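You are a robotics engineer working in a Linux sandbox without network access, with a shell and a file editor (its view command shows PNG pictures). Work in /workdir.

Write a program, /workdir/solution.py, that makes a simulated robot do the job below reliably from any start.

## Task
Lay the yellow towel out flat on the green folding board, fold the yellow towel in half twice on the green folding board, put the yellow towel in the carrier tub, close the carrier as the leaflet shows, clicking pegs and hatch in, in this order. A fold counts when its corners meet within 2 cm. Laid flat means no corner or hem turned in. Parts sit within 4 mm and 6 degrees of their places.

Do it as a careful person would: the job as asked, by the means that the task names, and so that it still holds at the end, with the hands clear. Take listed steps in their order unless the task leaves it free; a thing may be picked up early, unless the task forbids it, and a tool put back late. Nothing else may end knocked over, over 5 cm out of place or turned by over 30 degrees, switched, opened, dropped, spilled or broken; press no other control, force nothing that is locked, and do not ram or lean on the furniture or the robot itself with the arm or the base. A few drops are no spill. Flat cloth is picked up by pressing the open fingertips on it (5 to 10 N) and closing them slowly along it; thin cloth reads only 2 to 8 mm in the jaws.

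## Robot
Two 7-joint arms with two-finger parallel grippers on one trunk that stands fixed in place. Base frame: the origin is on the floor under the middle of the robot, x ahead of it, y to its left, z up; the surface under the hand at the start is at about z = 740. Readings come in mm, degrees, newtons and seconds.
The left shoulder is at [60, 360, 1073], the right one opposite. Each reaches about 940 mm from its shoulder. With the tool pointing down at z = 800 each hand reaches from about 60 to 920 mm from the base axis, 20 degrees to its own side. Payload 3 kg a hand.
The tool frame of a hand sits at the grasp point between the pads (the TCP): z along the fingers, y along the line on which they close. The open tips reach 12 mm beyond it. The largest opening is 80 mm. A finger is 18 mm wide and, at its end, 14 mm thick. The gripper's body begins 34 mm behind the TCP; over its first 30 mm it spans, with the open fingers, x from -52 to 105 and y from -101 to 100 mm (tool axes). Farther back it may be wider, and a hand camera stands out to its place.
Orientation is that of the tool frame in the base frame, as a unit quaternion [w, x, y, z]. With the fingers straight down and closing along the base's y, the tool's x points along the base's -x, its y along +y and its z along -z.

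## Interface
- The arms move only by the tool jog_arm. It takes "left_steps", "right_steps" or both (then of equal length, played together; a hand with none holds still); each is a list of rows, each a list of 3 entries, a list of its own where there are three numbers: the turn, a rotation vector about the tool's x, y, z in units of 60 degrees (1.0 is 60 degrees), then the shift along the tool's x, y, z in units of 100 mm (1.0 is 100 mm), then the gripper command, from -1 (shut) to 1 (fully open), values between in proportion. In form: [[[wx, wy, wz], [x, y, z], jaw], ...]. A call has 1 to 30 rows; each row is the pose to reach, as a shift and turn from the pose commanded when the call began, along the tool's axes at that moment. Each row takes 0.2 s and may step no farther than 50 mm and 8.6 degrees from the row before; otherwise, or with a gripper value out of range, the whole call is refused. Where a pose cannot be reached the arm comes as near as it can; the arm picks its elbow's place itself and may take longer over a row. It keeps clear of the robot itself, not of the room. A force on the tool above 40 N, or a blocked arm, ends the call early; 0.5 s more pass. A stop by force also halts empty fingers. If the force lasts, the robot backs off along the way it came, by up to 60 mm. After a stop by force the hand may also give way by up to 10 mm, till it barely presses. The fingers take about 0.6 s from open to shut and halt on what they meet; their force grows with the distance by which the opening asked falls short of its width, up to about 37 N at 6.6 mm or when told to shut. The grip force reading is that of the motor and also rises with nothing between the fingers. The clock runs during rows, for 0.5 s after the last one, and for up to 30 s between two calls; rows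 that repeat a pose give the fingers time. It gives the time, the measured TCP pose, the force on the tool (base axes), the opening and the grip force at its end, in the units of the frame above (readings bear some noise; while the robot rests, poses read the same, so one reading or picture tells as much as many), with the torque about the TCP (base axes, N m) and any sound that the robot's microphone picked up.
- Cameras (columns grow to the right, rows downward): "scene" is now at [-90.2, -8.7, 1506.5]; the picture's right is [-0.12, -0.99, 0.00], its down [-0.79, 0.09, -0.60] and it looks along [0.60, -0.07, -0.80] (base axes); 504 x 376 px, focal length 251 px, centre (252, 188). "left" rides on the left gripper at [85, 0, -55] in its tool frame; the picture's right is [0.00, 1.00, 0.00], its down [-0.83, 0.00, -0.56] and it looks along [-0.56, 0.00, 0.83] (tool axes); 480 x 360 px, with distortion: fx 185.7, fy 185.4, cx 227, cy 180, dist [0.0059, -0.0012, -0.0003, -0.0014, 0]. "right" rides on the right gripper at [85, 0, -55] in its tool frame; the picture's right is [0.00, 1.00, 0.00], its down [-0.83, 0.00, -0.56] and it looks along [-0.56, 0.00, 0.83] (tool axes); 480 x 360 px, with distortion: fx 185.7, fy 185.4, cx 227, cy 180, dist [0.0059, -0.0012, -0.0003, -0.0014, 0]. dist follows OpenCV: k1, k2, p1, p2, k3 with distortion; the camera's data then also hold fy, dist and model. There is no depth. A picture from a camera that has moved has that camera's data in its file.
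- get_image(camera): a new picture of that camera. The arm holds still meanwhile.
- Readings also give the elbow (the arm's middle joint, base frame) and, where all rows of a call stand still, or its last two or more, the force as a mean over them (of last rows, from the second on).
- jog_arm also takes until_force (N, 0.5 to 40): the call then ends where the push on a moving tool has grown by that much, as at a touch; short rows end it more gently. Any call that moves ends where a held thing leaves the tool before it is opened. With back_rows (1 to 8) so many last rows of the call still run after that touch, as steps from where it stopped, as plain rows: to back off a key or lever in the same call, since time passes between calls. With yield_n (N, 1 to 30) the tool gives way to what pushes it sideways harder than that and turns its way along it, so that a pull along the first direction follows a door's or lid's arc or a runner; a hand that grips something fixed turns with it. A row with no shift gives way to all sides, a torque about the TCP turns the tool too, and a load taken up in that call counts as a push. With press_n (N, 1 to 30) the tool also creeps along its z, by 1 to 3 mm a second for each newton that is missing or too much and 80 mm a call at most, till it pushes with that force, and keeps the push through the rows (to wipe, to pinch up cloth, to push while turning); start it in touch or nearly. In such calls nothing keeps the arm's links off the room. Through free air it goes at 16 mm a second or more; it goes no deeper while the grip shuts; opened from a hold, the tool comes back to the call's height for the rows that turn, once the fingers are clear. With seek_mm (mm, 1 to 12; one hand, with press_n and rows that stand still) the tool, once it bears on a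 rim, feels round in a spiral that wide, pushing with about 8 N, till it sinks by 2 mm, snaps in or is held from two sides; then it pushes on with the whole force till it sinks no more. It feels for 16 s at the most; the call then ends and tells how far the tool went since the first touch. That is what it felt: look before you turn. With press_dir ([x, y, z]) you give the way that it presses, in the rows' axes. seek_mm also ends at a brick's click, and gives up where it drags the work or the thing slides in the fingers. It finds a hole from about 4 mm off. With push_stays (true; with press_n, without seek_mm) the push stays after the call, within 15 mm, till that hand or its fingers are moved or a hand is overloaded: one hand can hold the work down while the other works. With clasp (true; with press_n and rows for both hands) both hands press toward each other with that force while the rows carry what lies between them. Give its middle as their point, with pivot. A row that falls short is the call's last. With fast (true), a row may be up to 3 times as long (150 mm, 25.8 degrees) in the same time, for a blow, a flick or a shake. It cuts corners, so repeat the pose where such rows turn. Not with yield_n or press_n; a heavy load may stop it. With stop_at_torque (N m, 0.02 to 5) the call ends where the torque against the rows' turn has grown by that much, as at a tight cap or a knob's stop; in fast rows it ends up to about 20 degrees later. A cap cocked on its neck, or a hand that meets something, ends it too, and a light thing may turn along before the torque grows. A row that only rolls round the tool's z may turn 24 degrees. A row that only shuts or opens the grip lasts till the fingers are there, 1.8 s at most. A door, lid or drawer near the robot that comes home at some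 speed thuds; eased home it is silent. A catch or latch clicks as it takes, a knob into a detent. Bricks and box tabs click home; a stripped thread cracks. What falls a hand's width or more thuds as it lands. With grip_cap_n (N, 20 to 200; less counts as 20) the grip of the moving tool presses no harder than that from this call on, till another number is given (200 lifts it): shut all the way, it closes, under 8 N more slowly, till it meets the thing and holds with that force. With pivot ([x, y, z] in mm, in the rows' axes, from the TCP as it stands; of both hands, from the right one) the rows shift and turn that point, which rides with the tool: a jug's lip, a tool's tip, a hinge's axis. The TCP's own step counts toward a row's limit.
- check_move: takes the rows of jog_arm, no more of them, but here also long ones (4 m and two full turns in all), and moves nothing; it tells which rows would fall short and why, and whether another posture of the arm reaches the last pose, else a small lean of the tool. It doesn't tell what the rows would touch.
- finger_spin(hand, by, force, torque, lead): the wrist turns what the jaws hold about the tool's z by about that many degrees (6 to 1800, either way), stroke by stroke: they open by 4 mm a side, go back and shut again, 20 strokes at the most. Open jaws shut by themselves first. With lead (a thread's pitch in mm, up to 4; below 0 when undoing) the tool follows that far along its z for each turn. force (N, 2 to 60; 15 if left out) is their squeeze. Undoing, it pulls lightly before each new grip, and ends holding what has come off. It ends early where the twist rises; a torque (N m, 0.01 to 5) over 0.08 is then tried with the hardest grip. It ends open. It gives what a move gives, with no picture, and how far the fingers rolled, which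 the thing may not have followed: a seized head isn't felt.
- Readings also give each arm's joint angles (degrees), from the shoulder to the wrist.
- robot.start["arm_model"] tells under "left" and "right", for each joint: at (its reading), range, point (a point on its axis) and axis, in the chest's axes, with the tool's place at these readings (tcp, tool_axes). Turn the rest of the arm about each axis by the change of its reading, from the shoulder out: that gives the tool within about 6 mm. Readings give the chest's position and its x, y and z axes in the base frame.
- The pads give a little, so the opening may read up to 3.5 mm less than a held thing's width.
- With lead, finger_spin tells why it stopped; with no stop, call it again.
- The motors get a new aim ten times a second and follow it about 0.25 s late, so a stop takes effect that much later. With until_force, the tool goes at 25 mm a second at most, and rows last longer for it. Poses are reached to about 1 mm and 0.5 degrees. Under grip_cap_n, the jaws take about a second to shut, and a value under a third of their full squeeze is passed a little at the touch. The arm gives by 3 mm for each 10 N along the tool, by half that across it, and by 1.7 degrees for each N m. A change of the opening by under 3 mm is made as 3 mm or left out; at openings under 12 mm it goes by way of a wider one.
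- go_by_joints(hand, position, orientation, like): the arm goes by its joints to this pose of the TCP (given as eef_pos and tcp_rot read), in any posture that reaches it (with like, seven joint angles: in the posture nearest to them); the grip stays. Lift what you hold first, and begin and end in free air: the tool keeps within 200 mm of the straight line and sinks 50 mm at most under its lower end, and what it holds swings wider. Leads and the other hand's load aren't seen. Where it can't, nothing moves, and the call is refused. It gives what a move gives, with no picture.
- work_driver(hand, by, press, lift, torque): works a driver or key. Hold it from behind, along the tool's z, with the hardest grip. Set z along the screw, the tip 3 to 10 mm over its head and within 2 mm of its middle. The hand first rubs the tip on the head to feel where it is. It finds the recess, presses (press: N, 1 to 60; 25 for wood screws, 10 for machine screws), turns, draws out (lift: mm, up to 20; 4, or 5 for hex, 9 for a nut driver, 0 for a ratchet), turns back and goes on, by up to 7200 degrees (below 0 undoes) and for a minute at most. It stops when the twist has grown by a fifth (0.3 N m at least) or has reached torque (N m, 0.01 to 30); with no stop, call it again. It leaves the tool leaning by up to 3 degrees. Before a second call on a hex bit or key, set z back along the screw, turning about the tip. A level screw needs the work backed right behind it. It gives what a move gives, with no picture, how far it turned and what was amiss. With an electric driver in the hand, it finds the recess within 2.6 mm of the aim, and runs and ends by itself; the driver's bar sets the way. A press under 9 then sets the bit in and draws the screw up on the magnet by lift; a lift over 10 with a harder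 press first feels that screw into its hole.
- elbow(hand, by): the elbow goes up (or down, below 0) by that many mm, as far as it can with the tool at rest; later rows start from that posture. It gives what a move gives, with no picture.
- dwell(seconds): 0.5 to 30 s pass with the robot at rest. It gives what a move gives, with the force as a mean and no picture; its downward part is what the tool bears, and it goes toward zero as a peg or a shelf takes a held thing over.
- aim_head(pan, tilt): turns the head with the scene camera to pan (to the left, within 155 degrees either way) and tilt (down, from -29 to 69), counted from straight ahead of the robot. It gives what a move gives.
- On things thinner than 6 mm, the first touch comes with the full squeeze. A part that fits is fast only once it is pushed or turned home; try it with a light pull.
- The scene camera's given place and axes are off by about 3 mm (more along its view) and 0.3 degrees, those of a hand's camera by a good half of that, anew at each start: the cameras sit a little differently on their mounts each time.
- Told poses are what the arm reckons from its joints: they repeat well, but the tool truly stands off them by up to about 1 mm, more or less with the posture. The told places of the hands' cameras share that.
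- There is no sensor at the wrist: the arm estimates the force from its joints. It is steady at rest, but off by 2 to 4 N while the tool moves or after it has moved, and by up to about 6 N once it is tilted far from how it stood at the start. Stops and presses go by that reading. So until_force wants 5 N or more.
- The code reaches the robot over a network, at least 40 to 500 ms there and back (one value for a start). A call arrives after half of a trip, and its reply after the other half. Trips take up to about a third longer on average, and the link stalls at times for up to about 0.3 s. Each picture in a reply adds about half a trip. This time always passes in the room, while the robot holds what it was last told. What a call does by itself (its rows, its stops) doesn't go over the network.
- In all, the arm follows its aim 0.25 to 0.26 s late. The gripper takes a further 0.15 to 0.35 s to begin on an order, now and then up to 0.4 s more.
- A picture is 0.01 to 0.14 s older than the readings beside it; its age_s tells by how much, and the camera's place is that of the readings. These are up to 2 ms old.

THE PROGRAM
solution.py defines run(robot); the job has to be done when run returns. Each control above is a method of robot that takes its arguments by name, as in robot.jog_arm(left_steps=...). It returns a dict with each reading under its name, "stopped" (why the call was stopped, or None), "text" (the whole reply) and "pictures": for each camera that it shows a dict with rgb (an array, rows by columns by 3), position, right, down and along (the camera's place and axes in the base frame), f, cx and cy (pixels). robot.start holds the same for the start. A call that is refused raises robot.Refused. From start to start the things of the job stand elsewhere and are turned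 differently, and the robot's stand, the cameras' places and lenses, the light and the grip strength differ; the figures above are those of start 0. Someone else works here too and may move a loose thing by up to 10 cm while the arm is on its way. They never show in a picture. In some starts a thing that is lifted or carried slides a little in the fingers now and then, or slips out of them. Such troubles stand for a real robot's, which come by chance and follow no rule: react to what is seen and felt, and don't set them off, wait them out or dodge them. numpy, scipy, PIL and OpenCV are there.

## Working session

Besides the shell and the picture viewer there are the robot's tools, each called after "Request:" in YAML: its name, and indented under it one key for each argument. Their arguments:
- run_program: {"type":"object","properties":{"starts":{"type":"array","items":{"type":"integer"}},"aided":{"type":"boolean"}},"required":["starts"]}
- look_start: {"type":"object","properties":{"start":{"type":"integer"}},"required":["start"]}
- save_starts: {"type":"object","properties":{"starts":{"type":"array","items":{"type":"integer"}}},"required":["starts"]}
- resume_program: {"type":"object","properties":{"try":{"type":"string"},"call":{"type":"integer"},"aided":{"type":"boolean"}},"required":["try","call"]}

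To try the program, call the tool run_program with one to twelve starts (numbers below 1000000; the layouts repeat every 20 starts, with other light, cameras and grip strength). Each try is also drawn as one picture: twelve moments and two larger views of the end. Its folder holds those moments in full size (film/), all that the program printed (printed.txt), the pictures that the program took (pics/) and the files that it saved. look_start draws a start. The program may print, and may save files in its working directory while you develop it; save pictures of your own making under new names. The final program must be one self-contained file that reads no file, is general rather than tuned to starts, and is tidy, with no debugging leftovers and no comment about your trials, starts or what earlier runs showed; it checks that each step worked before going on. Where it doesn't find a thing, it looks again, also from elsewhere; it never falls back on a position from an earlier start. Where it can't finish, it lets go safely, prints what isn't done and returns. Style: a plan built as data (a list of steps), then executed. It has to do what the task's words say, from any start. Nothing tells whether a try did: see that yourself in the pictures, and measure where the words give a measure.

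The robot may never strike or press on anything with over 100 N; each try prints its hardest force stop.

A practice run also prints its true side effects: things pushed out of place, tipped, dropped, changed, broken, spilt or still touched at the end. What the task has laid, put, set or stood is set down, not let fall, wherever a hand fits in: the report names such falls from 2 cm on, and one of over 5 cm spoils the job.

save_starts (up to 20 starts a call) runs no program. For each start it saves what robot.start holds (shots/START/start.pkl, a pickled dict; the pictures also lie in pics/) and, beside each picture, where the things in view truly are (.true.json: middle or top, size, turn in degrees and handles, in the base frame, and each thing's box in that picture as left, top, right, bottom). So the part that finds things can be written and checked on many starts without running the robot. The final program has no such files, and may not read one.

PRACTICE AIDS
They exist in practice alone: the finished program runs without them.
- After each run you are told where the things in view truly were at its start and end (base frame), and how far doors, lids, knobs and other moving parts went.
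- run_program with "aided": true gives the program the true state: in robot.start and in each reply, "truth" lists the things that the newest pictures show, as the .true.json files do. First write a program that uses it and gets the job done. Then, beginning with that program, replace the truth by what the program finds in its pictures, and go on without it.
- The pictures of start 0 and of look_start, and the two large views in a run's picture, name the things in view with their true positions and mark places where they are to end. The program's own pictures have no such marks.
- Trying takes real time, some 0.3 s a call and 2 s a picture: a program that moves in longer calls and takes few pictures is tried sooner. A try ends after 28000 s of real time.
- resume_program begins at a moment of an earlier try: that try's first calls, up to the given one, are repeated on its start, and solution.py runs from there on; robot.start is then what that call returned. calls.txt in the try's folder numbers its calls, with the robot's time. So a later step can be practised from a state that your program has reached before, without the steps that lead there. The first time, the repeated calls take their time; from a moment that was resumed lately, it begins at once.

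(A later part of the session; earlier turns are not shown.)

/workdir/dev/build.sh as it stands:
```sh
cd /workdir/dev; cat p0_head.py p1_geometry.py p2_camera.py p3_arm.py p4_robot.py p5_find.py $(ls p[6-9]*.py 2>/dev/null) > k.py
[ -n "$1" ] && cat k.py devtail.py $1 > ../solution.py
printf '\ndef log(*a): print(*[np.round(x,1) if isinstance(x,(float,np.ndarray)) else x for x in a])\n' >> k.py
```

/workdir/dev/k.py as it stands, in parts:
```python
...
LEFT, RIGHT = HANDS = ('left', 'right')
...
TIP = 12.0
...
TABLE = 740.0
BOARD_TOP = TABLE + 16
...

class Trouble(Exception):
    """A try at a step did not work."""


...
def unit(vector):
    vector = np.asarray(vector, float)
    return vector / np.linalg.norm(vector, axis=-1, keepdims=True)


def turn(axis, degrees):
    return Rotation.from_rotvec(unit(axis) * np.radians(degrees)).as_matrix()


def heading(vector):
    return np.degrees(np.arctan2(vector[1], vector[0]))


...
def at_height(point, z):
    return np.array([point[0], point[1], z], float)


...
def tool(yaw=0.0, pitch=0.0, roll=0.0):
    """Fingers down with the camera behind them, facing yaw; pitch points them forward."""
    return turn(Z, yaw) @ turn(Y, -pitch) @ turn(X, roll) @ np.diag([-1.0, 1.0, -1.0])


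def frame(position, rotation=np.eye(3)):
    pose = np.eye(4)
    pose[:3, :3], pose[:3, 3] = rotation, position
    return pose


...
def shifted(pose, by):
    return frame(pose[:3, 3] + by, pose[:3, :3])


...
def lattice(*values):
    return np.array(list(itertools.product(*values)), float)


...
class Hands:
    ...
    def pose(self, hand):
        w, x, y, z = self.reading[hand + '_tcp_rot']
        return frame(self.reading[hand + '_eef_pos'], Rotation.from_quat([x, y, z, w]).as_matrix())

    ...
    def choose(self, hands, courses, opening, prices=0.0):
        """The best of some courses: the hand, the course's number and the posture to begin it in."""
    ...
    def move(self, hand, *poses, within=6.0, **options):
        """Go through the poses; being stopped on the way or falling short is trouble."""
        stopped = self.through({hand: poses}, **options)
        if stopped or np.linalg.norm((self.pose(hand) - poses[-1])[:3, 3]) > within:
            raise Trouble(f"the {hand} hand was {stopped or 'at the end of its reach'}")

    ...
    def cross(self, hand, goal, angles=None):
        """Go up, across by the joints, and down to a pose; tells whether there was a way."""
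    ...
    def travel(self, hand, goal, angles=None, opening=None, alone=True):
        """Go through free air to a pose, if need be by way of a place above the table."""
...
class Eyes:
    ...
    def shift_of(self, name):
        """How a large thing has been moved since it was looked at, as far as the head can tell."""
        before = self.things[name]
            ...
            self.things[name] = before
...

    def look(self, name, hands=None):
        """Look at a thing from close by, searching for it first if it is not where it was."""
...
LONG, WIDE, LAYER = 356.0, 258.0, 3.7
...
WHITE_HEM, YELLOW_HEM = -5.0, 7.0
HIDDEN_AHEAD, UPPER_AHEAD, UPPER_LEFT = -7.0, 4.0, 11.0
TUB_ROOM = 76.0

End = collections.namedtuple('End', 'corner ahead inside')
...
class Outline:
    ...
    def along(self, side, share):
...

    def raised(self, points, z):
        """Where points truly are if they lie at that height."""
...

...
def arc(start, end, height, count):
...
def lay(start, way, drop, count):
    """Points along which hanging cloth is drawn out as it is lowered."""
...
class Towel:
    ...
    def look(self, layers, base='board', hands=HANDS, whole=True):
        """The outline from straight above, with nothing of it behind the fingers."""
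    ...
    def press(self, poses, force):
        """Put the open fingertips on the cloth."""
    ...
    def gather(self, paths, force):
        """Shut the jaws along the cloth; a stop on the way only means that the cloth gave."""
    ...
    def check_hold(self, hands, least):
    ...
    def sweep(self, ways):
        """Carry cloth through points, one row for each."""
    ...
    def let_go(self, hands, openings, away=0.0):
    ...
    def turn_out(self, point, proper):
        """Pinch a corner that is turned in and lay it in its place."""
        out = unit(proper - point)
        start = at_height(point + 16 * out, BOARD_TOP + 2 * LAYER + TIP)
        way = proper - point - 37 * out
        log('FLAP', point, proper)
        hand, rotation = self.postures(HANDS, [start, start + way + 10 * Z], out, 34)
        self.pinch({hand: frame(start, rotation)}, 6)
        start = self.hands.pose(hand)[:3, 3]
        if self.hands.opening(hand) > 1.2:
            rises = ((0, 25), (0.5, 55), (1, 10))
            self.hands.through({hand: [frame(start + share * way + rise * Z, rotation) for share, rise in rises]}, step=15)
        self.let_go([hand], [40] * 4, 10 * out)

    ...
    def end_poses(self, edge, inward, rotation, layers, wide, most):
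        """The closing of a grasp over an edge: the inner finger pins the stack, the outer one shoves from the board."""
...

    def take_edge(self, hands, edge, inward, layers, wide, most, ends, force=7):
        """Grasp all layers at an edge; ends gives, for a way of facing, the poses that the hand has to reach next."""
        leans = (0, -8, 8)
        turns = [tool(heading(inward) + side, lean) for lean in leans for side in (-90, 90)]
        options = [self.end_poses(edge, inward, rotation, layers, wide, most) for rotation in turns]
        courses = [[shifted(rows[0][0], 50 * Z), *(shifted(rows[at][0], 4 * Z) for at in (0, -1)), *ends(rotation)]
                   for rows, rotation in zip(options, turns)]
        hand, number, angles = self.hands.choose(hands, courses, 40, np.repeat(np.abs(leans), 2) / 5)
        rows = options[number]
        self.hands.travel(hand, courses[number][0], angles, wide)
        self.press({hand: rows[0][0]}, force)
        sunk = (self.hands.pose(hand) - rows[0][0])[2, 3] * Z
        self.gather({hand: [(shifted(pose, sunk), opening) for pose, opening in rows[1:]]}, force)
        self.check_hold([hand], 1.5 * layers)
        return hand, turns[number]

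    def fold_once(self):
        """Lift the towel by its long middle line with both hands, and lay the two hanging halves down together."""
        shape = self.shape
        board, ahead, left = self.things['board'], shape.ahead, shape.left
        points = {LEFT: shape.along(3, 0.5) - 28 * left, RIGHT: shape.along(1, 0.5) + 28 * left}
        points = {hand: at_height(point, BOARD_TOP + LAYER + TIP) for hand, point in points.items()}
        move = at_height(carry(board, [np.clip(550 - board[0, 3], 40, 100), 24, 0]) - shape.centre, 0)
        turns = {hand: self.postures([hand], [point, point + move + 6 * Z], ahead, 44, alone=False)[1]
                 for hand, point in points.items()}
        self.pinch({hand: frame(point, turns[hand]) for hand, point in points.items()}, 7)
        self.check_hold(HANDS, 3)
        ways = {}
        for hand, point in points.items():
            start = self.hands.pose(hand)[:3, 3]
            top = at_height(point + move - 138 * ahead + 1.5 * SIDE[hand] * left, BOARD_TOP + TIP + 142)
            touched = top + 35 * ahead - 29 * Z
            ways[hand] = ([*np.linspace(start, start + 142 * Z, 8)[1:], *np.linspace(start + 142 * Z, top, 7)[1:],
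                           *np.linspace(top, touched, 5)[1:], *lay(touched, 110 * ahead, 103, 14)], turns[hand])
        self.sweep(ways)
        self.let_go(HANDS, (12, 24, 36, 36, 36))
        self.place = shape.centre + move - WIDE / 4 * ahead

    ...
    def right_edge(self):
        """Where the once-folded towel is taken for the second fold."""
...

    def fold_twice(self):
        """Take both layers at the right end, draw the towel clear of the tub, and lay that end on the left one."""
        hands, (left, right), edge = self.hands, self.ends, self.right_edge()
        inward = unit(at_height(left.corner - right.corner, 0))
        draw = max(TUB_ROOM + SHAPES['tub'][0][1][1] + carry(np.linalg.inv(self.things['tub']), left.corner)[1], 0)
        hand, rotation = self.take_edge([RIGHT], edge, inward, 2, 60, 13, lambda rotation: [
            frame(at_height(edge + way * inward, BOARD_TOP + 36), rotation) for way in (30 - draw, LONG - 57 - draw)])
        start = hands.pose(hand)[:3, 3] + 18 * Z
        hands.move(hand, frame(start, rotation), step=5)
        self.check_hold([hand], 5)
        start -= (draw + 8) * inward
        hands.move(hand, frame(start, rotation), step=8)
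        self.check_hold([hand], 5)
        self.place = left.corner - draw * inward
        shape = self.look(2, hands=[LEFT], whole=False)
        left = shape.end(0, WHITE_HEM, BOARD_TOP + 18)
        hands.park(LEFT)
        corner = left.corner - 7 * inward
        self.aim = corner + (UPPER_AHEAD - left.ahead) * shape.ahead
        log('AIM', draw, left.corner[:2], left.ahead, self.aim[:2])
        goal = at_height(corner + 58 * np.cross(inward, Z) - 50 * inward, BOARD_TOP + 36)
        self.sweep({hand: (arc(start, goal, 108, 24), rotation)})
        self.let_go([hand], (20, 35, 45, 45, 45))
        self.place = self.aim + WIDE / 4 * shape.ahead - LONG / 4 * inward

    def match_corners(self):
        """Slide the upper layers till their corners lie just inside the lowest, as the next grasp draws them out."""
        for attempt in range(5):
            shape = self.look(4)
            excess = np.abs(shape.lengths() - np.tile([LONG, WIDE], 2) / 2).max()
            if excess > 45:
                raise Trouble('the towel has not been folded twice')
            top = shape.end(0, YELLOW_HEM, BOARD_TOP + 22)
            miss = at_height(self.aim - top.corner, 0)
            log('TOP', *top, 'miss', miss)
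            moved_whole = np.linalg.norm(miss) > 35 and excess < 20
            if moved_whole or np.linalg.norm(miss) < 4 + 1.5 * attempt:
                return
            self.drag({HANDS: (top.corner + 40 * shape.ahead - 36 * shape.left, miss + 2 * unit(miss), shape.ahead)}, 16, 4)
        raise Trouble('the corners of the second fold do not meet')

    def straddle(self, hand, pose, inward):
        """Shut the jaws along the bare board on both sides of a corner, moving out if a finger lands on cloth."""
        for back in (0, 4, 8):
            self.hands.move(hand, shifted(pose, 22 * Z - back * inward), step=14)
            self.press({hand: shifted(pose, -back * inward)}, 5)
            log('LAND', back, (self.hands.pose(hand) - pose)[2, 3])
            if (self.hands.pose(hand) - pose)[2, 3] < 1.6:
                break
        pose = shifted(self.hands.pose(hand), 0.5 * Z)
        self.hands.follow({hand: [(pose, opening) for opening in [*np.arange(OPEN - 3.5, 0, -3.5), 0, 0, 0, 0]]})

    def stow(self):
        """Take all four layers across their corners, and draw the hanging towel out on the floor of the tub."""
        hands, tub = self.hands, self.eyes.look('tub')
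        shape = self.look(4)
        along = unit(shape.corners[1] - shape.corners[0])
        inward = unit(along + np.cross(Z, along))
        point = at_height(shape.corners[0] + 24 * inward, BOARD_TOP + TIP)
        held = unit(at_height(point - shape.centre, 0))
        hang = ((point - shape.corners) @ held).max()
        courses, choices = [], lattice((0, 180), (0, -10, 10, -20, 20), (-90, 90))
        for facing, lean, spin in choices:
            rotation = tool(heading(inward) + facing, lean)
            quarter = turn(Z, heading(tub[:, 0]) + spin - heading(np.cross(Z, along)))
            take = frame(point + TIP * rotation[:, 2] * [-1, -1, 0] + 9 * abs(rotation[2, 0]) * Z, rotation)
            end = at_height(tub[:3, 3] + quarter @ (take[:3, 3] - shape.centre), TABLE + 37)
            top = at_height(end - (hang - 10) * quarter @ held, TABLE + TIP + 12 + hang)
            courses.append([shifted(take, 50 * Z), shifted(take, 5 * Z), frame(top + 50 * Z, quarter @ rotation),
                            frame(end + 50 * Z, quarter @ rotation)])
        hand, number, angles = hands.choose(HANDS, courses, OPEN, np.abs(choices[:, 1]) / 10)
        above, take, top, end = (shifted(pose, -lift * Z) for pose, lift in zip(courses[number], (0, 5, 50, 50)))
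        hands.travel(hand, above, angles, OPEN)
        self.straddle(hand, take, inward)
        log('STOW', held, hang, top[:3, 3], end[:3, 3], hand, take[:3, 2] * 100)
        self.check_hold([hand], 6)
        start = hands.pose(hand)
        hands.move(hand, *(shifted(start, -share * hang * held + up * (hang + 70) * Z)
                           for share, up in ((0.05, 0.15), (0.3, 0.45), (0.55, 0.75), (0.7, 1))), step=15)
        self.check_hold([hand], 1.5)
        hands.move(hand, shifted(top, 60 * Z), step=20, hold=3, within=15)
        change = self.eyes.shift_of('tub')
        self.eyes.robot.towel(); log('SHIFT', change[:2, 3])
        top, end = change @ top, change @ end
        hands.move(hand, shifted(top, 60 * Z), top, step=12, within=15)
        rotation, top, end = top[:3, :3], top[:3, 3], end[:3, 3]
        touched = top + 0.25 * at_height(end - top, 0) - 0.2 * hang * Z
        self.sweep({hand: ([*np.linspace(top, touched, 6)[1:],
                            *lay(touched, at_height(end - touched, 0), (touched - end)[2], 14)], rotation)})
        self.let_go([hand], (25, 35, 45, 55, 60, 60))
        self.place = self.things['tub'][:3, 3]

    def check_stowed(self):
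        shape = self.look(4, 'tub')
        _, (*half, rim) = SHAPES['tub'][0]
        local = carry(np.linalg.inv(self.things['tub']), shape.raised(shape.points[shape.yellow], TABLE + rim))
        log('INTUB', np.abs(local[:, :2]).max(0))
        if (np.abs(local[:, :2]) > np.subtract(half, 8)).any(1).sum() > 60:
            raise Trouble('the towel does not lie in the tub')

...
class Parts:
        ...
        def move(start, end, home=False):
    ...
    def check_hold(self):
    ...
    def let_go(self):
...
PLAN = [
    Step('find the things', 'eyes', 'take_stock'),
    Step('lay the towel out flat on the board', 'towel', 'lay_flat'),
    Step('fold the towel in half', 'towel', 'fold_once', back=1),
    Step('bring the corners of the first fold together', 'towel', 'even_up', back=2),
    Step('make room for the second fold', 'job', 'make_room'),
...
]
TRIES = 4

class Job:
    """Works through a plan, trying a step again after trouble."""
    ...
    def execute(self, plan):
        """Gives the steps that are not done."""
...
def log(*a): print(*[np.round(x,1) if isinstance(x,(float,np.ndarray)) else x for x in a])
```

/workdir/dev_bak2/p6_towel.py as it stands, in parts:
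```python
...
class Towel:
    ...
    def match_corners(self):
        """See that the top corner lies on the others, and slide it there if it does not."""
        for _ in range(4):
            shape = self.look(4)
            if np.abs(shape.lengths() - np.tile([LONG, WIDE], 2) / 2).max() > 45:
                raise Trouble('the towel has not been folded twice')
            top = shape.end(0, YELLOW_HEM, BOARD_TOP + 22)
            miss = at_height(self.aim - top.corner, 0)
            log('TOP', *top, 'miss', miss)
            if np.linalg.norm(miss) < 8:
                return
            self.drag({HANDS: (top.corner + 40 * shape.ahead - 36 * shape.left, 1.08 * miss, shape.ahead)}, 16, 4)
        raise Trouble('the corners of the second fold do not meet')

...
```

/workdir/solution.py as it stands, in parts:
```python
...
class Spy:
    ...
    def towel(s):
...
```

```bash
cd /workdir/dev; cp p6_towel.py old_p6_straddle.txt; python3 - <<'E'
s=open('p6_towel.py').read()
def rep(a,b,cnt=1):
    global s
    assert s.count(a)>=1,a
    s=s.replace(a,b)
def between(a,b,new):
    global s
    i=s.index(a); j=s.index(b,i); s=s[:i]+new+s[j:]
rep("point + 16 * out, BOARD","point + 12.5 * out, BOARD")
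rep("way = proper - point - 37 * out","way = proper - point - 33 * out")
rep("""HIDDEN_AHEAD, UPPER_AHEAD, UPPER_LEFT = -7.0, 4.0, 11.0
TUB_ROOM = 76.0
""","""HIDDEN_AHEAD, UPPER_LEFT = -5.0, 11.0
""")
between("    def take_edge(","    def fold_once",'''    def take_edge(self, hands, edge, inward, layers, wide, most, sequels):
        """Grasp all layers at an edge; sequels gives, for a way of facing, the courses that the hand may take next."""
        choices = []
        for lean, side in lattice((0, -8, 8), (-90, 90)):
            rotation = tool(heading(inward) + side, lean)
            rows = self.end_poses(edge, inward, rotation, layers, wide, most)
            grasp = [shifted(rows[at][0], lift * Z) for at, lift in ((0, 50), (0, 4), (-1, 4))]
            choices += [([*grasp, *sequel], abs(lean) / 5, rows, rotation) for sequel in sequels(rotation)]
        courses, prices, _, _ = zip(*choices)
        hand, number, angles = self.hands.choose(hands, courses, 40, np.array(prices))
        course, _, rows, rotation = choices[number]
        self.hands.travel(hand, course[0], angles, wide)
        self.press({hand: rows[0][0]}, 7)
        sunk = (self.hands.pose(hand) - rows[0][0])[2, 3] * Z
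        self.gather({hand: [(shifted(pose, sunk), opening) for pose, opening in rows[1:]]}, 7)
        self.check_hold([hand], 1.5 * layers)
        return hand, rotation, course[3:]

''')
between("    def fold_twice(self):","    def match_corners",'''    def fold_twice(self):
        """Take both layers at the right end, and lay that end on the left one."""
        hands, (left, right), edge = self.hands, self.ends, self.right_edge()
        inward = unit(at_height(left.corner - right.corner, 0))
        ahead = np.cross(inward, Z)
        self.aim = left.corner - left.ahead / 2 * ahead - (UPPER_LEFT + 3) * inward
        goal = at_height(self.aim + 56 * ahead - 50 * inward, BOARD_TOP + 36)
        log('AIM', left.corner[:2], left.ahead, self.aim[:2])
        hand, rotation, _ = self.take_edge([RIGHT], edge, inward, 2, 60, 13, lambda rotation: [[frame(goal, rotation)]])
        start = hands.pose(hand)[:3, 3] + 18 * Z
        hands.move(hand, frame(start, rotation), step=5)
        self.check_hold([hand], 5)
        self.sweep({hand: (arc(start, goal, 108, 24), rotation)})
        self.let_go([hand], (20, 35, 45, 45, 45))
        self.place = self.aim + WIDE / 4 * ahead - LONG / 4 * inward

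''')
rep('''        """Slide the upper layers till their corners lie just inside the lowest, as the next grasp draws them out."""''',
'''        """See that the top corner lies on the others, and slide it there if it does not."""''')
rep("< 4 + 1.5 * attempt","< 6 + attempt")
between("    def straddle(self","    def check_stowed",'''    def stow(self):
        """Take the towel by the closed crease, far from its corners, and draw it out on the floor of the tub."""
        hands, tub = self.hands, self.eyes.look('tub')
        shape = self.look(4)
        inward, edge = shape.left, shape.along(1, 0.5)
        edge = edge + ((shape.rim - edge)[np.abs((shape.rim - edge) @ shape.ahead) < 12] @ inward).min() * inward
        edge = shape.raised(edge, BOARD_TOP + 12)
        held = at_height(edge + (STOW_WIDE - 18) * inward, TABLE + 37)
        hang = ((shape.corners - held) @ inward).max() + 8

        def sequels(rotation):
            for spin in (-90, 90):
                quarter = turn(Z, heading(tub[:, 0]) + spin - heading(shape.ahead))
                end = at_height(tub[:3, 3] + quarter @ (held - shape.centre), held[2])
                top = at_height(end + (hang - 20) * quarter @ inward, TABLE + TIP + 12 + hang)
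                yield [frame(point + 50 * Z, quarter @ rotation) for point in (top, end)]

        hand, rotation, course = self.take_edge(HANDS, edge, inward, 4, STOW_WIDE, 20, sequels)
        top, end = (shifted(pose, -50 * Z) for pose in course)
        log('STOW', hang, top[:3, 3], end[:3, 3], hand, rotation[:, 2] * 100); self.snap(hand, 'shut')
        start = hands.pose(hand)[:3, 3]
        hands.move(hand, *(frame(start + share * hang * inward + up * (hang + 80) * Z, rotation)
                           for share, up in ((0.03, 0.12), (0.3, 0.4), (0.55, 0.65), (0.7, 1))), step=12)
        self.check_hold([hand], 5); self.snap(hand, 'high')
        hands.move(hand, shifted(top, 80 * Z), step=20, hold=3, within=15)
        change = self.eyes.shift_of('tub')
        self.eyes.robot.towel(); log('SHIFT', change[:2, 3])
        top, end = change @ top, change @ end
        hands.move(hand, shifted(top, 80 * Z), top, step=12, within=15)
        rotation, top, end = top[:3, :3], top[:3, 3], end[:3, 3]
        touched = top + 0.25 * at_height(end - top, 0) - 0.2 * hang * Z
        self.sweep({hand: ([*np.linspace(top, touched, 6)[1:],
                            *lay(touched, at_height(end - touched, 0), (touched - end)[2], 14)], rotation)})
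        self.snap(hand, 'laid')
        self.let_go([hand], (25, 35, 45, 55, 60, 60))
        self.place = self.things['tub'][:3, 3]

    def snap(self, hand, tag):
        self.eyes.robot.get_image(camera=hand); log('SNAP', tag); self.eyes.robot.towel()

''')
rep("HIDDEN_AHEAD, UPPER_LEFT = -5.0, 11.0\n","HIDDEN_AHEAD, UPPER_LEFT = -5.0, 11.0\nSTOW_WIDE = 62.0\n")
open('p6_towel.py','w').write(s)
E
cat > d9.py <<'E'
def run(robot):
    import os; global STOW_WIDE
    STOW_WIDE = (62.0, 54.0, 70.0)[int(os.getcwd().split('start')[-1].split('/')[0]) % 3] if 'start' in os.getcwd() else 62.0; log('VARIANT', STOW_WIDE)
    robot = Spy(robot); job = Job(robot)
    left = job.execute(PLAN[:9])
    log('END', robot.n, robot.last['time'], [s.words for s in left])
E
sed -i 's/^TRIES = 4/TRIES = 4/' p8_plan.py; sh build.sh d9.py; grep -n "VARIANT" ../runs/036_start4[01]/log.txt; cat > t45.py <<'E'
# dry run of the towel steps with a fake robot to catch exceptions
from k import *; import k, ds, pickle
from t15 import shots,tr
E
python3 - <<'E'
import ast; ast.parse(open('/workdir/solution.py').read())
E
sed -n '/def end_poses/,/return rows/p' p6_towel.py
```

```text
../runs/036_start40/log.txt:172:VARIANT (24, 6) /workdir/runs/036_start40
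../runs/036_start41/log.txt:204:VARIANT (32, 6) /workdir/runs/036_start41
    def end_poses(self, edge, inward, rotation, layers, wide, most):
        """The closing of a grasp over an edge: the inner finger pins the stack, the outer one shoves from the board."""
        thick, side = layers * LAYER + 0.2, np.sign(rotation[:, 1] @ inward)
        inner = at_height(edge + (wide - 9) * inward, BOARD_TOP + thick)
        rows = []
        for opening in [*np.arange(wide, 0, -3.5), 0, 0, 0]:
            gap = max(opening, 16 + 2 * layers)
            rolled = turn(np.cross(inward, Z), min(most, np.degrees(np.arcsin(thick / (gap + 14))))) @ rotation
            rows.append((frame(inner - rolled @ [0, side * gap / 2, TIP], rolled), opening))
        return rows
```

```bash
cd /workdir/runs; for r in 037_start{47,52,55,58}; do echo "-- $r"; sed -n '/== set the cover/,$p' $r/log.txt | grep -v "^#\|^    |" | cut -c1-150 | sed 's/Trouble(//; s/the force on the tool changed.*/FORCE/' ; done
```

```text
-- 037_start47
== set the cover on the tub 157
PLAN cover direct inf best 1.5 right [522.8,78.1,756.] take z [0,0,-10] 0.0 put z [0,0,-10] 0.0 w 14 40
CORR cover [1.4,-0.6,0.] 0.0 95.6
PLAN cover direct 0.0 best 0.0 left home take z [0,0,-10] 0.0 put z [0,0,-10] 0.0 w 14 40
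PLAN cover direct 0.0 best 0.0 left home take z [0,0,-10] 0.0 put z [0,0,-10] 0.0 w 14 40
CORR cover [-0.7,-0.5,0.] 0.1 94.3
LACK [0.3,0.2,0.1] [-0.7,0.5,-0.3] [9.,15.,3.]
CHECK cover [-1.5,0.4,0.] 96.9 
== click the near peg in 196
PLAN peg near direct inf best 4.3 left [644.9,507.,876.] take z [3,-3,-9] 0.7 put z [-2,0,-10] 0.0 w 35 53
CORR peg near [1.1,-0.5,0.] 0.4 87.4
PLAN peg near direct 1.8 best 1.8 left home take z [0,-9,-3] 0.9 put z [3,0,-9] 0.9 w 20.0 40.0
PLAN peg near direct 1.9 best 1.9 left home take z [0,-9,-3] 0.9 put z [3,0,-9] 0.9 w 20.0 40.0
CORR peg near [0.7,-0.,0.] 0.0 92.0
LACK [0.3,-0.5,6.] [1.,-0.7,1.3] [-3.,-17.,8.]
PUSH 10 {} [0.9,-0.4,0.1]
== click the far peg in 241
PLAN peg far direct inf best 2.7 left [507.2,507.2,876.] take z [-2,-2,-10] 0.0 put z [0,0,-10] 0.0 w 35 53
CORR peg far [2.,1.5,0.] 4.6 87.6
PLAN peg far direct 1.0 best 1.0 left home take z [0,-9,-3] 1.0 put z [-3,0,-9] 0.0 w 20.0 40.0
PLAN peg far direct 1.0 best 1.0 left home take z [0,-9,-3] 1.0 put z [-3,0,-9] 0.0 w 20.0 40.0
CORR peg far [-0.2,0.,0.] 0.0 92.4
LACK [1.6,-0.1,1.2] [1.5,1.4,2.1] [-5.,-11.,10.]
PUSH 10 {} [2.1,-0.1,0.]
== click the hatch in 283
PLAN hatch direct 0.4 best 0.4 right home take z [5,1,-9] 0.0 put z [3,4,-9] 0.3 w 20.0 40.0
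PLAN hatch direct 0.3 best 0.3 left home take z [5,-2,-9] 0.0 put z [2,-5,-9] 0.3 w 20.0 40.0
CORR hatch [-13.,2.,0.] 0.0 86.5
TROUBLE "the left hand was stopped in row 6 (left hand): FORCE
== click the hatch in 303
PLAN hatch direct 0.2 best 0.2 left home take z [2,-1,-10] 0.2 put z [-3,0,-10] 0.0 w 20.0 40.0
PLAN hatch direct 0.2 best 0.2 left home take z [2,-1,-10] 0.2 put z [-3,0,-10] 0.0 w 20.0 40.0
CORR hatch [0.4,0.6,0.] 17.9 82.6
TROUBLE 'the hatch has moved') 
== click the hatch in 315
PLAN hatch direct 0.2 best 0.2 left home take z [2,-1,-10] 0.2 put z [-3,0,-10] 0.0 w 20.0 40.0
PLAN hatch direct 0.2 best 0.2 left home take z [2,-1,-10] 0.2 put z [-3,0,-10] 0.0 w 20.0 40.0
CORR hatch [1.,0.6,0.] 0.1 82.6
TROUBLE "the left hand was stopped in row 5 (left hand): FORCE
== click the hatch in 329
PLAN hatch direct 0.2 best 0.2 left home take z [2,-1,-10] 0.2 put z [-3,0,-10] 0.0 w 20.0 40.0
PLAN hatch direct 0.2 best 0.2 left home take z [2,-1,-10] 0.2 put z [-3,0,-10] 0.0 w 20.0 40.0
CORR hatch [0.3,0.5,0.] 0.0 83.3
TROUBLE "the left hand was stopped in row 6 (left hand): FORCE
END 347 729.1 ['click the hatch in', 'stand the bottle in the cover', 'take the hands away']
-- 037_start52
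== set the cover on the tub 157
PLAN cover direct 0.1 best 0.1 left home take z [0,-5,-9] 0.1 put z [0,-5,-9] 0.1 w 14 40
PLAN cover direct 0.1 best 0.1 left home take z [0,-5,-9] 0.1 put z [0,-5,-9] 0.1 w 14 40
CORR cover [0.3,0.,0.] 0.1 91.8
LACK [0.6,0.4,0.1] [-2.3,1.2,-3.6] [-15.,-20.,0.]
CHECK cover [-0.1,-0.6,0.] 99.1 
== click the near peg in 182
PLAN peg near direct inf best 4.2 left [559.3,455.2,876.] take z [0,0,-10] 0.8 put z [0,0,-10] 0.0 w 35 53
CORR peg near [0.6,-0.7,0.] 0.2 93.4
PLAN peg near direct 1.7 best 1.7 left home take z [0,-9,-3] 1.0 put z [3,0,-9] 0.8 w 20.0 40.0
PLAN peg near direct 1.7 best 1.7 left home take z [0,-9,-3] 1.0 put z [3,0,-9] 0.8 w 20.0 40.0
CORR peg near [0.3,0.,0.] 0.0 90.2
LACK [0.6,0.1,18.4] [-0.7,0.4,1.4] [-7.,-8.,-6.]
PUSH 12 {'seek_mm': 7} [-2.4,1.6,0.4]
== click the far peg in 224
PLAN peg far direct inf best 2.7 left [634.4,455.5,876.] take z [3,0,-10] 0.0 put z [0,0,-10] 0.0 w 35 53
CORR peg far [-12.,45.5,0.] 6.0 75.8
TROUBLE 'the peg far has moved') 
== click the far peg in 234
PLAN peg far direct inf best 2.8 left [634.4,455.5,876.] take z [0,-3,-10] 0.1 put z [0,0,-10] 0.0 w 35 53
CORR peg far [13.9,10.,0.] 90.2 85.5
TROUBLE 'the peg far has moved') 
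== click the far peg in 243
PLAN peg far direct inf best 3.2 left [634.4,455.5,876.] take z [0,0,-10] 0.5 put z [0,0,-10] 0.0 w 35 53
CORR peg far [0.3,-0.1,0.] 0.0 91.3
PLAN peg far direct 1.1 best 1.1 left home take z [0,-9,-3] 1.0 put z [-3,0,-9] 0.0 w 20.0 40.0
PLAN peg far direct 1.1 best 1.1 left home take z [0,-9,-3] 1.0 put z [-3,0,-9] 0.0 w 20.0 40.0
CORR peg far [0.1,0.,0.] 0.0 87.9
LACK [0.5,0.1,17.8] [-1.4,0.5,-1.] [8.,-10.,3.]
PUSH 12 {'seek_mm': 7} [2.2,1.,-0.1]
== click the hatch in 281
PLAN hatch direct 0.1 best 0.1 right home take z [5,2,-9] 0.0 put z [3,4,-9] 0.0 w 20.0 40.0
PLAN hatch direct 0.1 best 0.1 right home take z [5,2,-9] 0.0 put z [3,4,-9] 0.0 w 20.0 40.0
CORR hatch [1.,0.2,0.] 0.0 80.0
LACK [-0.5,0.3,11.9] [0.7,2.1,1.] [-1.,22.,-5.]
PUSH 12 {'seek_mm': 7} [-0.8,-1.7,5.8]
TROUBLE 'the hatch does not go in') 
== click the hatch in 312
PLAN hatch direct 0.1 best 0.1 right home take z [5,2,-9] 0.0 put z [3,4,-9] 0.0 w 20.0 40.0
PLAN hatch direct 0.1 best 0.1 right home take z [5,2,-9] 0.0 put z [3,4,-9] 0.0 w 20.0 40.0
CORR hatch [1.,-0.2,0.] 0.0 80.8
LACK [0.1,-0.4,6.7] [0.8,1.9,1.] [11.,27.,-16.]
PUSH 12 {'seek_mm': 7} [-2.4,-2.5,3.]
PUSH 10 {} [-2.6,-2.7,3.]
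PUSH 14 {} [-2.7,-2.7,2.9]
PUSH 18 {} [-2.7,-2.6,2.8]
PUSH 14 {} [-0.2,0.2,3.1]
PUSH 22 {} [0.2,0.1,2.4]
PUSH 30 {} [0.2,0.2,2.4]
== stand the bottle in the cover 345
PLAN bottle direct inf best 2.1 left [567.4,66.2,773.] take z [0,0,-10] 0.2 put z [0,0,-10] 0.0 w 34.0 54.0
CORR bottle [-1.2,-3.5,0.] 0.2 84.3
TROUBLE "the left hand was stopped in row 6 (left hand): FORCE
== stand the bottle in the cover 362
PLAN bottle direct inf best 2.1 left [567.4,66.2,773.] take z [0,0,-10] 0.2 put z [0,0,-10] 0.0 w 34.0 54.0
CORR bottle [-1.9,-3.7,0.] 2.1 84.5
TROUBLE "the left hand was stopped in row 6 (left hand): FORCE
== stand the bottle in the cover 375
PLAN bottle direct inf best 2.1 left [567.4,66.2,773.] take z [0,0,-10] 0.2 put z [0,0,-10] 0.0 w 34.0 54.0
CORR bottle [-1.2,-2.6,0.] 1.6 84.5
TROUBLE "the left hand was stopped in row 6 (left hand): FORCE
== stand the bottle in the cover 388
PLAN bottle direct inf best 2.1 left [567.4,66.2,773.] take z [0,0,-10] 0.2 put z [0,0,-10] 0.0 w 34.0 54.0
CORR bottle [-1.5,-3.1,0.] 1.9 84.6
TROUBLE "the left hand was stopped in row 6 (left hand): FORCE
END 404 883.4 ['stand the bottle in the cover', 'take the hands away']
-- 037_start55
== set the cover on the tub 179
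PLAN cover direct 0.2 best 0.2 right home take z [0,5,-9] 0.2 put z [0,5,-9] 0.1 w 14 40
PLAN cover direct 0.2 best 0.2 right home take z [0,5,-9] 0.2 put z [0,5,-9] 0.1 w 14 40
CORR cover [0.7,0.7,0.] 0.2 85.9
LACK [0.8,-0.3,0.7] [0.,0.8,-1.5] [-10.,-4.,29.]
CHECK cover [0.5,-0.7,0.] 98.6 
== click the near peg in 200
PLAN peg near direct inf best 3.2 left [548.5,148.1,876.] take z [-4,-1,-9] 0.1 put z [0,0,-10] 0.0 w 35 53
CORR peg near [-0.3,1.,0.] 1.4 84.4
PLAN peg near direct 1.1 best 1.1 right home take z [-1,9,-3] 0.8 put z [3,0,-9] 0.3 w 20.0 40.0
PLAN peg near direct 1.1 best 1.1 right home take z [-1,9,-3] 0.8 put z [3,0,-9] 0.3 w 20.0 40.0
CORR peg near [-2.,-0.,0.] 0.0 84.9
LACK [0.2,0.3,18.9] [-1.6,-1.7,1.3] [30.,8.,14.]
PUSH 12 {'seek_mm': 7} [-4.6,4.8,0.6]
== click the far peg in 245
PLAN peg far direct inf best 3.8 left [547.7,305.8,876.] take z [0,0,-10] 0.4 put z [0,0,-10] 0.0 w 23 41
CORR peg far [86.,39.6,0.] 110.7 73.7
TROUBLE 'the peg far has moved') 
== click the far peg in 258
PLAN peg far direct inf best 3.4 left [547.7,305.8,876.] take z [0,-5,-9] 0.2 put z [0,5,-9] 0.7 w 20.0 40.0
CORR peg far [0.7,1.1,0.] 0.9 78.9
PLAN peg far direct 0.8 best 0.8 left home take z [0,-9,-3] 0.8 put z [-3,0,-9] 0.0 w 20.0 40.0
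PLAN peg far direct 0.6 best 0.6 left home take z [0,-9,-3] 0.6 put z [-3,0,-9] 0.0 w 20.0 40.0
CORR peg far [-0.4,0.,0.] 0.0 92.6
LACK [-0.2,0.4,2.4] [0.,1.2,1.4] [-10.,-27.,8.]
PUSH 10 {} [-0.,0.3,2.]
PUSH 14 {} [-0.2,0.5,0.8]
== click the hatch in 297
PLAN hatch direct 0.0 best 0.0 right home take z [0,0,-10] 0.0 put z [0,0,-10] 0.0 w 20.0 40.0
PLAN hatch direct 0.0 best 0.0 right home take z [0,0,-10] 0.0 put z [0,0,-10] 0.0 w 20.0 40.0
CORR hatch [0.1,-0.9,0.] 132.2 92.4
TROUBLE 'the hatch has moved') 
== click the hatch in 310
PLAN hatch direct 0.0 best 0.0 right home take z [0,0,-10] 0.0 put z [0,0,-10] 0.0 w 20.0 40.0
PLAN hatch direct 0.0 best 0.0 right home take z [0,0,-10] 0.0 put z [0,0,-10] 0.0 w 20.0 40.0
CORR hatch [0.,-0.5,0.] 0.1 92.9
LACK [-0.1,0.7,3.4] [-2.,-0.8,0.9] [6.,-22.,2.]
PUSH 10 {} [0.1,0.8,3.1]
PUSH 14 {} [0.2,1.,3.1]
PUSH 18 {} [0.3,1.2,2.9]
PUSH 14 {} [0.2,0.2,4.4]
PUSH 22 {} [0.7,0.4,3.4]
PUSH 30 {} [0.7,0.7,3.4]
== stand the bottle in the cover 341
PLAN bottle direct inf best 3.3 right [437.2,-82.4,773.] take z [2,0,-10] 1.1 put z [0,0,-10] 0.0 w 34.0 54.0
CORR bottle [1.,2.7,0.] 0.2 89.1
PLAN bottle direct 0.2 best 0.2 left home take z [-3,5,-8] 0.1 put z [-8,3,-6] 0.1 w 34.0 54.0
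PLAN bottle direct 0.2 best 0.2 left home take z [-3,5,-8] 0.1 put z [-8,3,-6] 0.1 w 34.0 54.0
CORR bottle [1.2,1.,0.] 0.3 80.0
LACK [0.,-0.6,-0.7] [0.2,0.7,0.9] [-22.,-58.,-13.]
CHECK bottle [-2.,-0.4,0.] 86.5 
== take the hands away 391
END 393 811.9 []
-- 037_start58
== set the cover on the tub 173
PLAN cover direct 0.1 best 0.1 left home take z [0,-3,-10] 0.0 put z [0,-3,-10] 0.1 w 14 40
PLAN cover direct 0.1 best 0.1 left home take z [0,-3,-10] 0.0 put z [0,-3,-10] 0.1 w 14 40
CORR cover [2.2,0.,0.] 0.3 91.2
LACK [0.4,0.2,-0.1] [-0.9,4.4,-1.5] [-30.,-9.,20.]
CHECK cover [1.,-0.4,0.] 96.1 
== click the near peg in 198
PLAN peg near direct inf best 6.8 left [535.2,456.7,876.] take z [1,1,-10] 1.0 put z [0,0,-10] 0.0 w 35 53
CORR peg near [-0.3,0.3,0.] 0.7 83.6
PLAN peg near direct 4.2 best 4.2 left home take z [0,-10,-2] 1.8 put z [2,0,-10] 2.5 w 20.0 40.0
PLAN peg near direct 4.2 best 4.2 left home take z [0,-10,-2] 1.8 put z [2,0,-10] 2.4 w 20.0 40.0
CORR peg near [0.1,0.,0.] 0.0 71.4
LACK [0.1,-0.1,8.8] [0.8,3.7,1.6] [-36.,12.,2.]
PUSH 10 {} [0.,0.8,6.5]
PUSH 14 {} [0.,0.8,6.8]
PUSH 18 {} [0.,0.8,6.8]
PUSH 14 {} [-0.4,1.1,0.7]
== click the far peg in 247
PLAN peg far direct inf best 3.0 left [535.,456.8,876.] take z [0,0,-10] 0.3 put z [0,0,-10] 0.0 w 35 53
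CORR peg far [-0.3,0.1,0.] 1.9 91.2
PLAN peg far direct 1.0 best 1.0 left home take z [0,-9,-3] 1.0 put z [-3,0,-9] 0.0 w 20.0 40.0
PLAN peg far direct 1.0 best 1.0 left home take z [0,-9,-3] 1.0 put z [-3,0,-9] 0.0 w 20.0 40.0
CORR peg far [0.2,0.,0.] 0.0 90.5
LACK [-0.2,-0.2,1.] [0.,1.7,-0.5] [-6.,2.,19.]
== click the hatch in 287
PLAN hatch direct 0.0 best 0.0 right home take z [2,1,-10] 0.0 put z [1,2,-10] 0.0 w 20.0 40.0
PLAN hatch direct 0.0 best 0.0 right home take z [2,1,-10] 0.0 put z [1,2,-10] 0.0 w 20.0 40.0
CORR hatch [-1.3,-0.7,0.] 49.8 91.6
TROUBLE 'the hatch has moved') 
== click the hatch in 300
PLAN hatch direct 0.0 best 0.0 right home take z [2,1,-10] 0.0 put z [1,2,-10] 0.0 w 20.0 40.0
PLAN hatch direct 0.0 best 0.0 right home take z [2,1,-10] 0.0 put z [1,2,-10] 0.0 w 20.0 40.0
CORR hatch [-0.8,-0.7,0.] 54.7 91.6
TROUBLE 'the hatch has moved') 
== click the hatch in 311
PLAN hatch direct 0.0 best 0.0 right home take z [2,1,-10] 0.0 put z [1,2,-10] 0.0 w 20.0 40.0
PLAN hatch direct 0.0 best 0.0 right home take z [2,1,-10] 0.0 put z [1,2,-10] 0.0 w 20.0 40.0
CORR hatch [-0.8,-1.1,0.] 0.0 91.5
LACK [-0.6,0.7,8.2] [0.1,1.,0.2] [-3.,16.,2.]
PUSH 12 {'seek_mm': 7} [-2.2,-3.2,1.9]
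PUSH 10 {} [-2.,-2.5,1.7]
PUSH 14 {} [-1.8,-2.3,1.6]
PUSH 18 {} [-1.8,-2.1,1.5]
PUSH 14 {} [0.3,0.1,2.1]
PUSH 22 {} [0.3,0.2,1.4]
== stand the bottle in the cover 342
PLAN bottle direct 0.8 best 0.8 left home take z [0,4,-9] 0.6 put z [-7,-5,-4] 0.2 w 34.0 54.0
PLAN bottle direct 0.8 best 0.8 left home take z [0,4,-9] 0.6 put z [-7,-5,-4] 0.2 w 34.0 54.0
CORR bottle [2.5,0.2,0.] 0.7 90.4
LACK [0.4,0.5,-1.2] [0.9,2.6,-0.1] [-17.,33.,35.]
CHECK bottle [-2.2,-0.2,0.] 87.4 
== take the hands away 372
END 373 788.4 []
```

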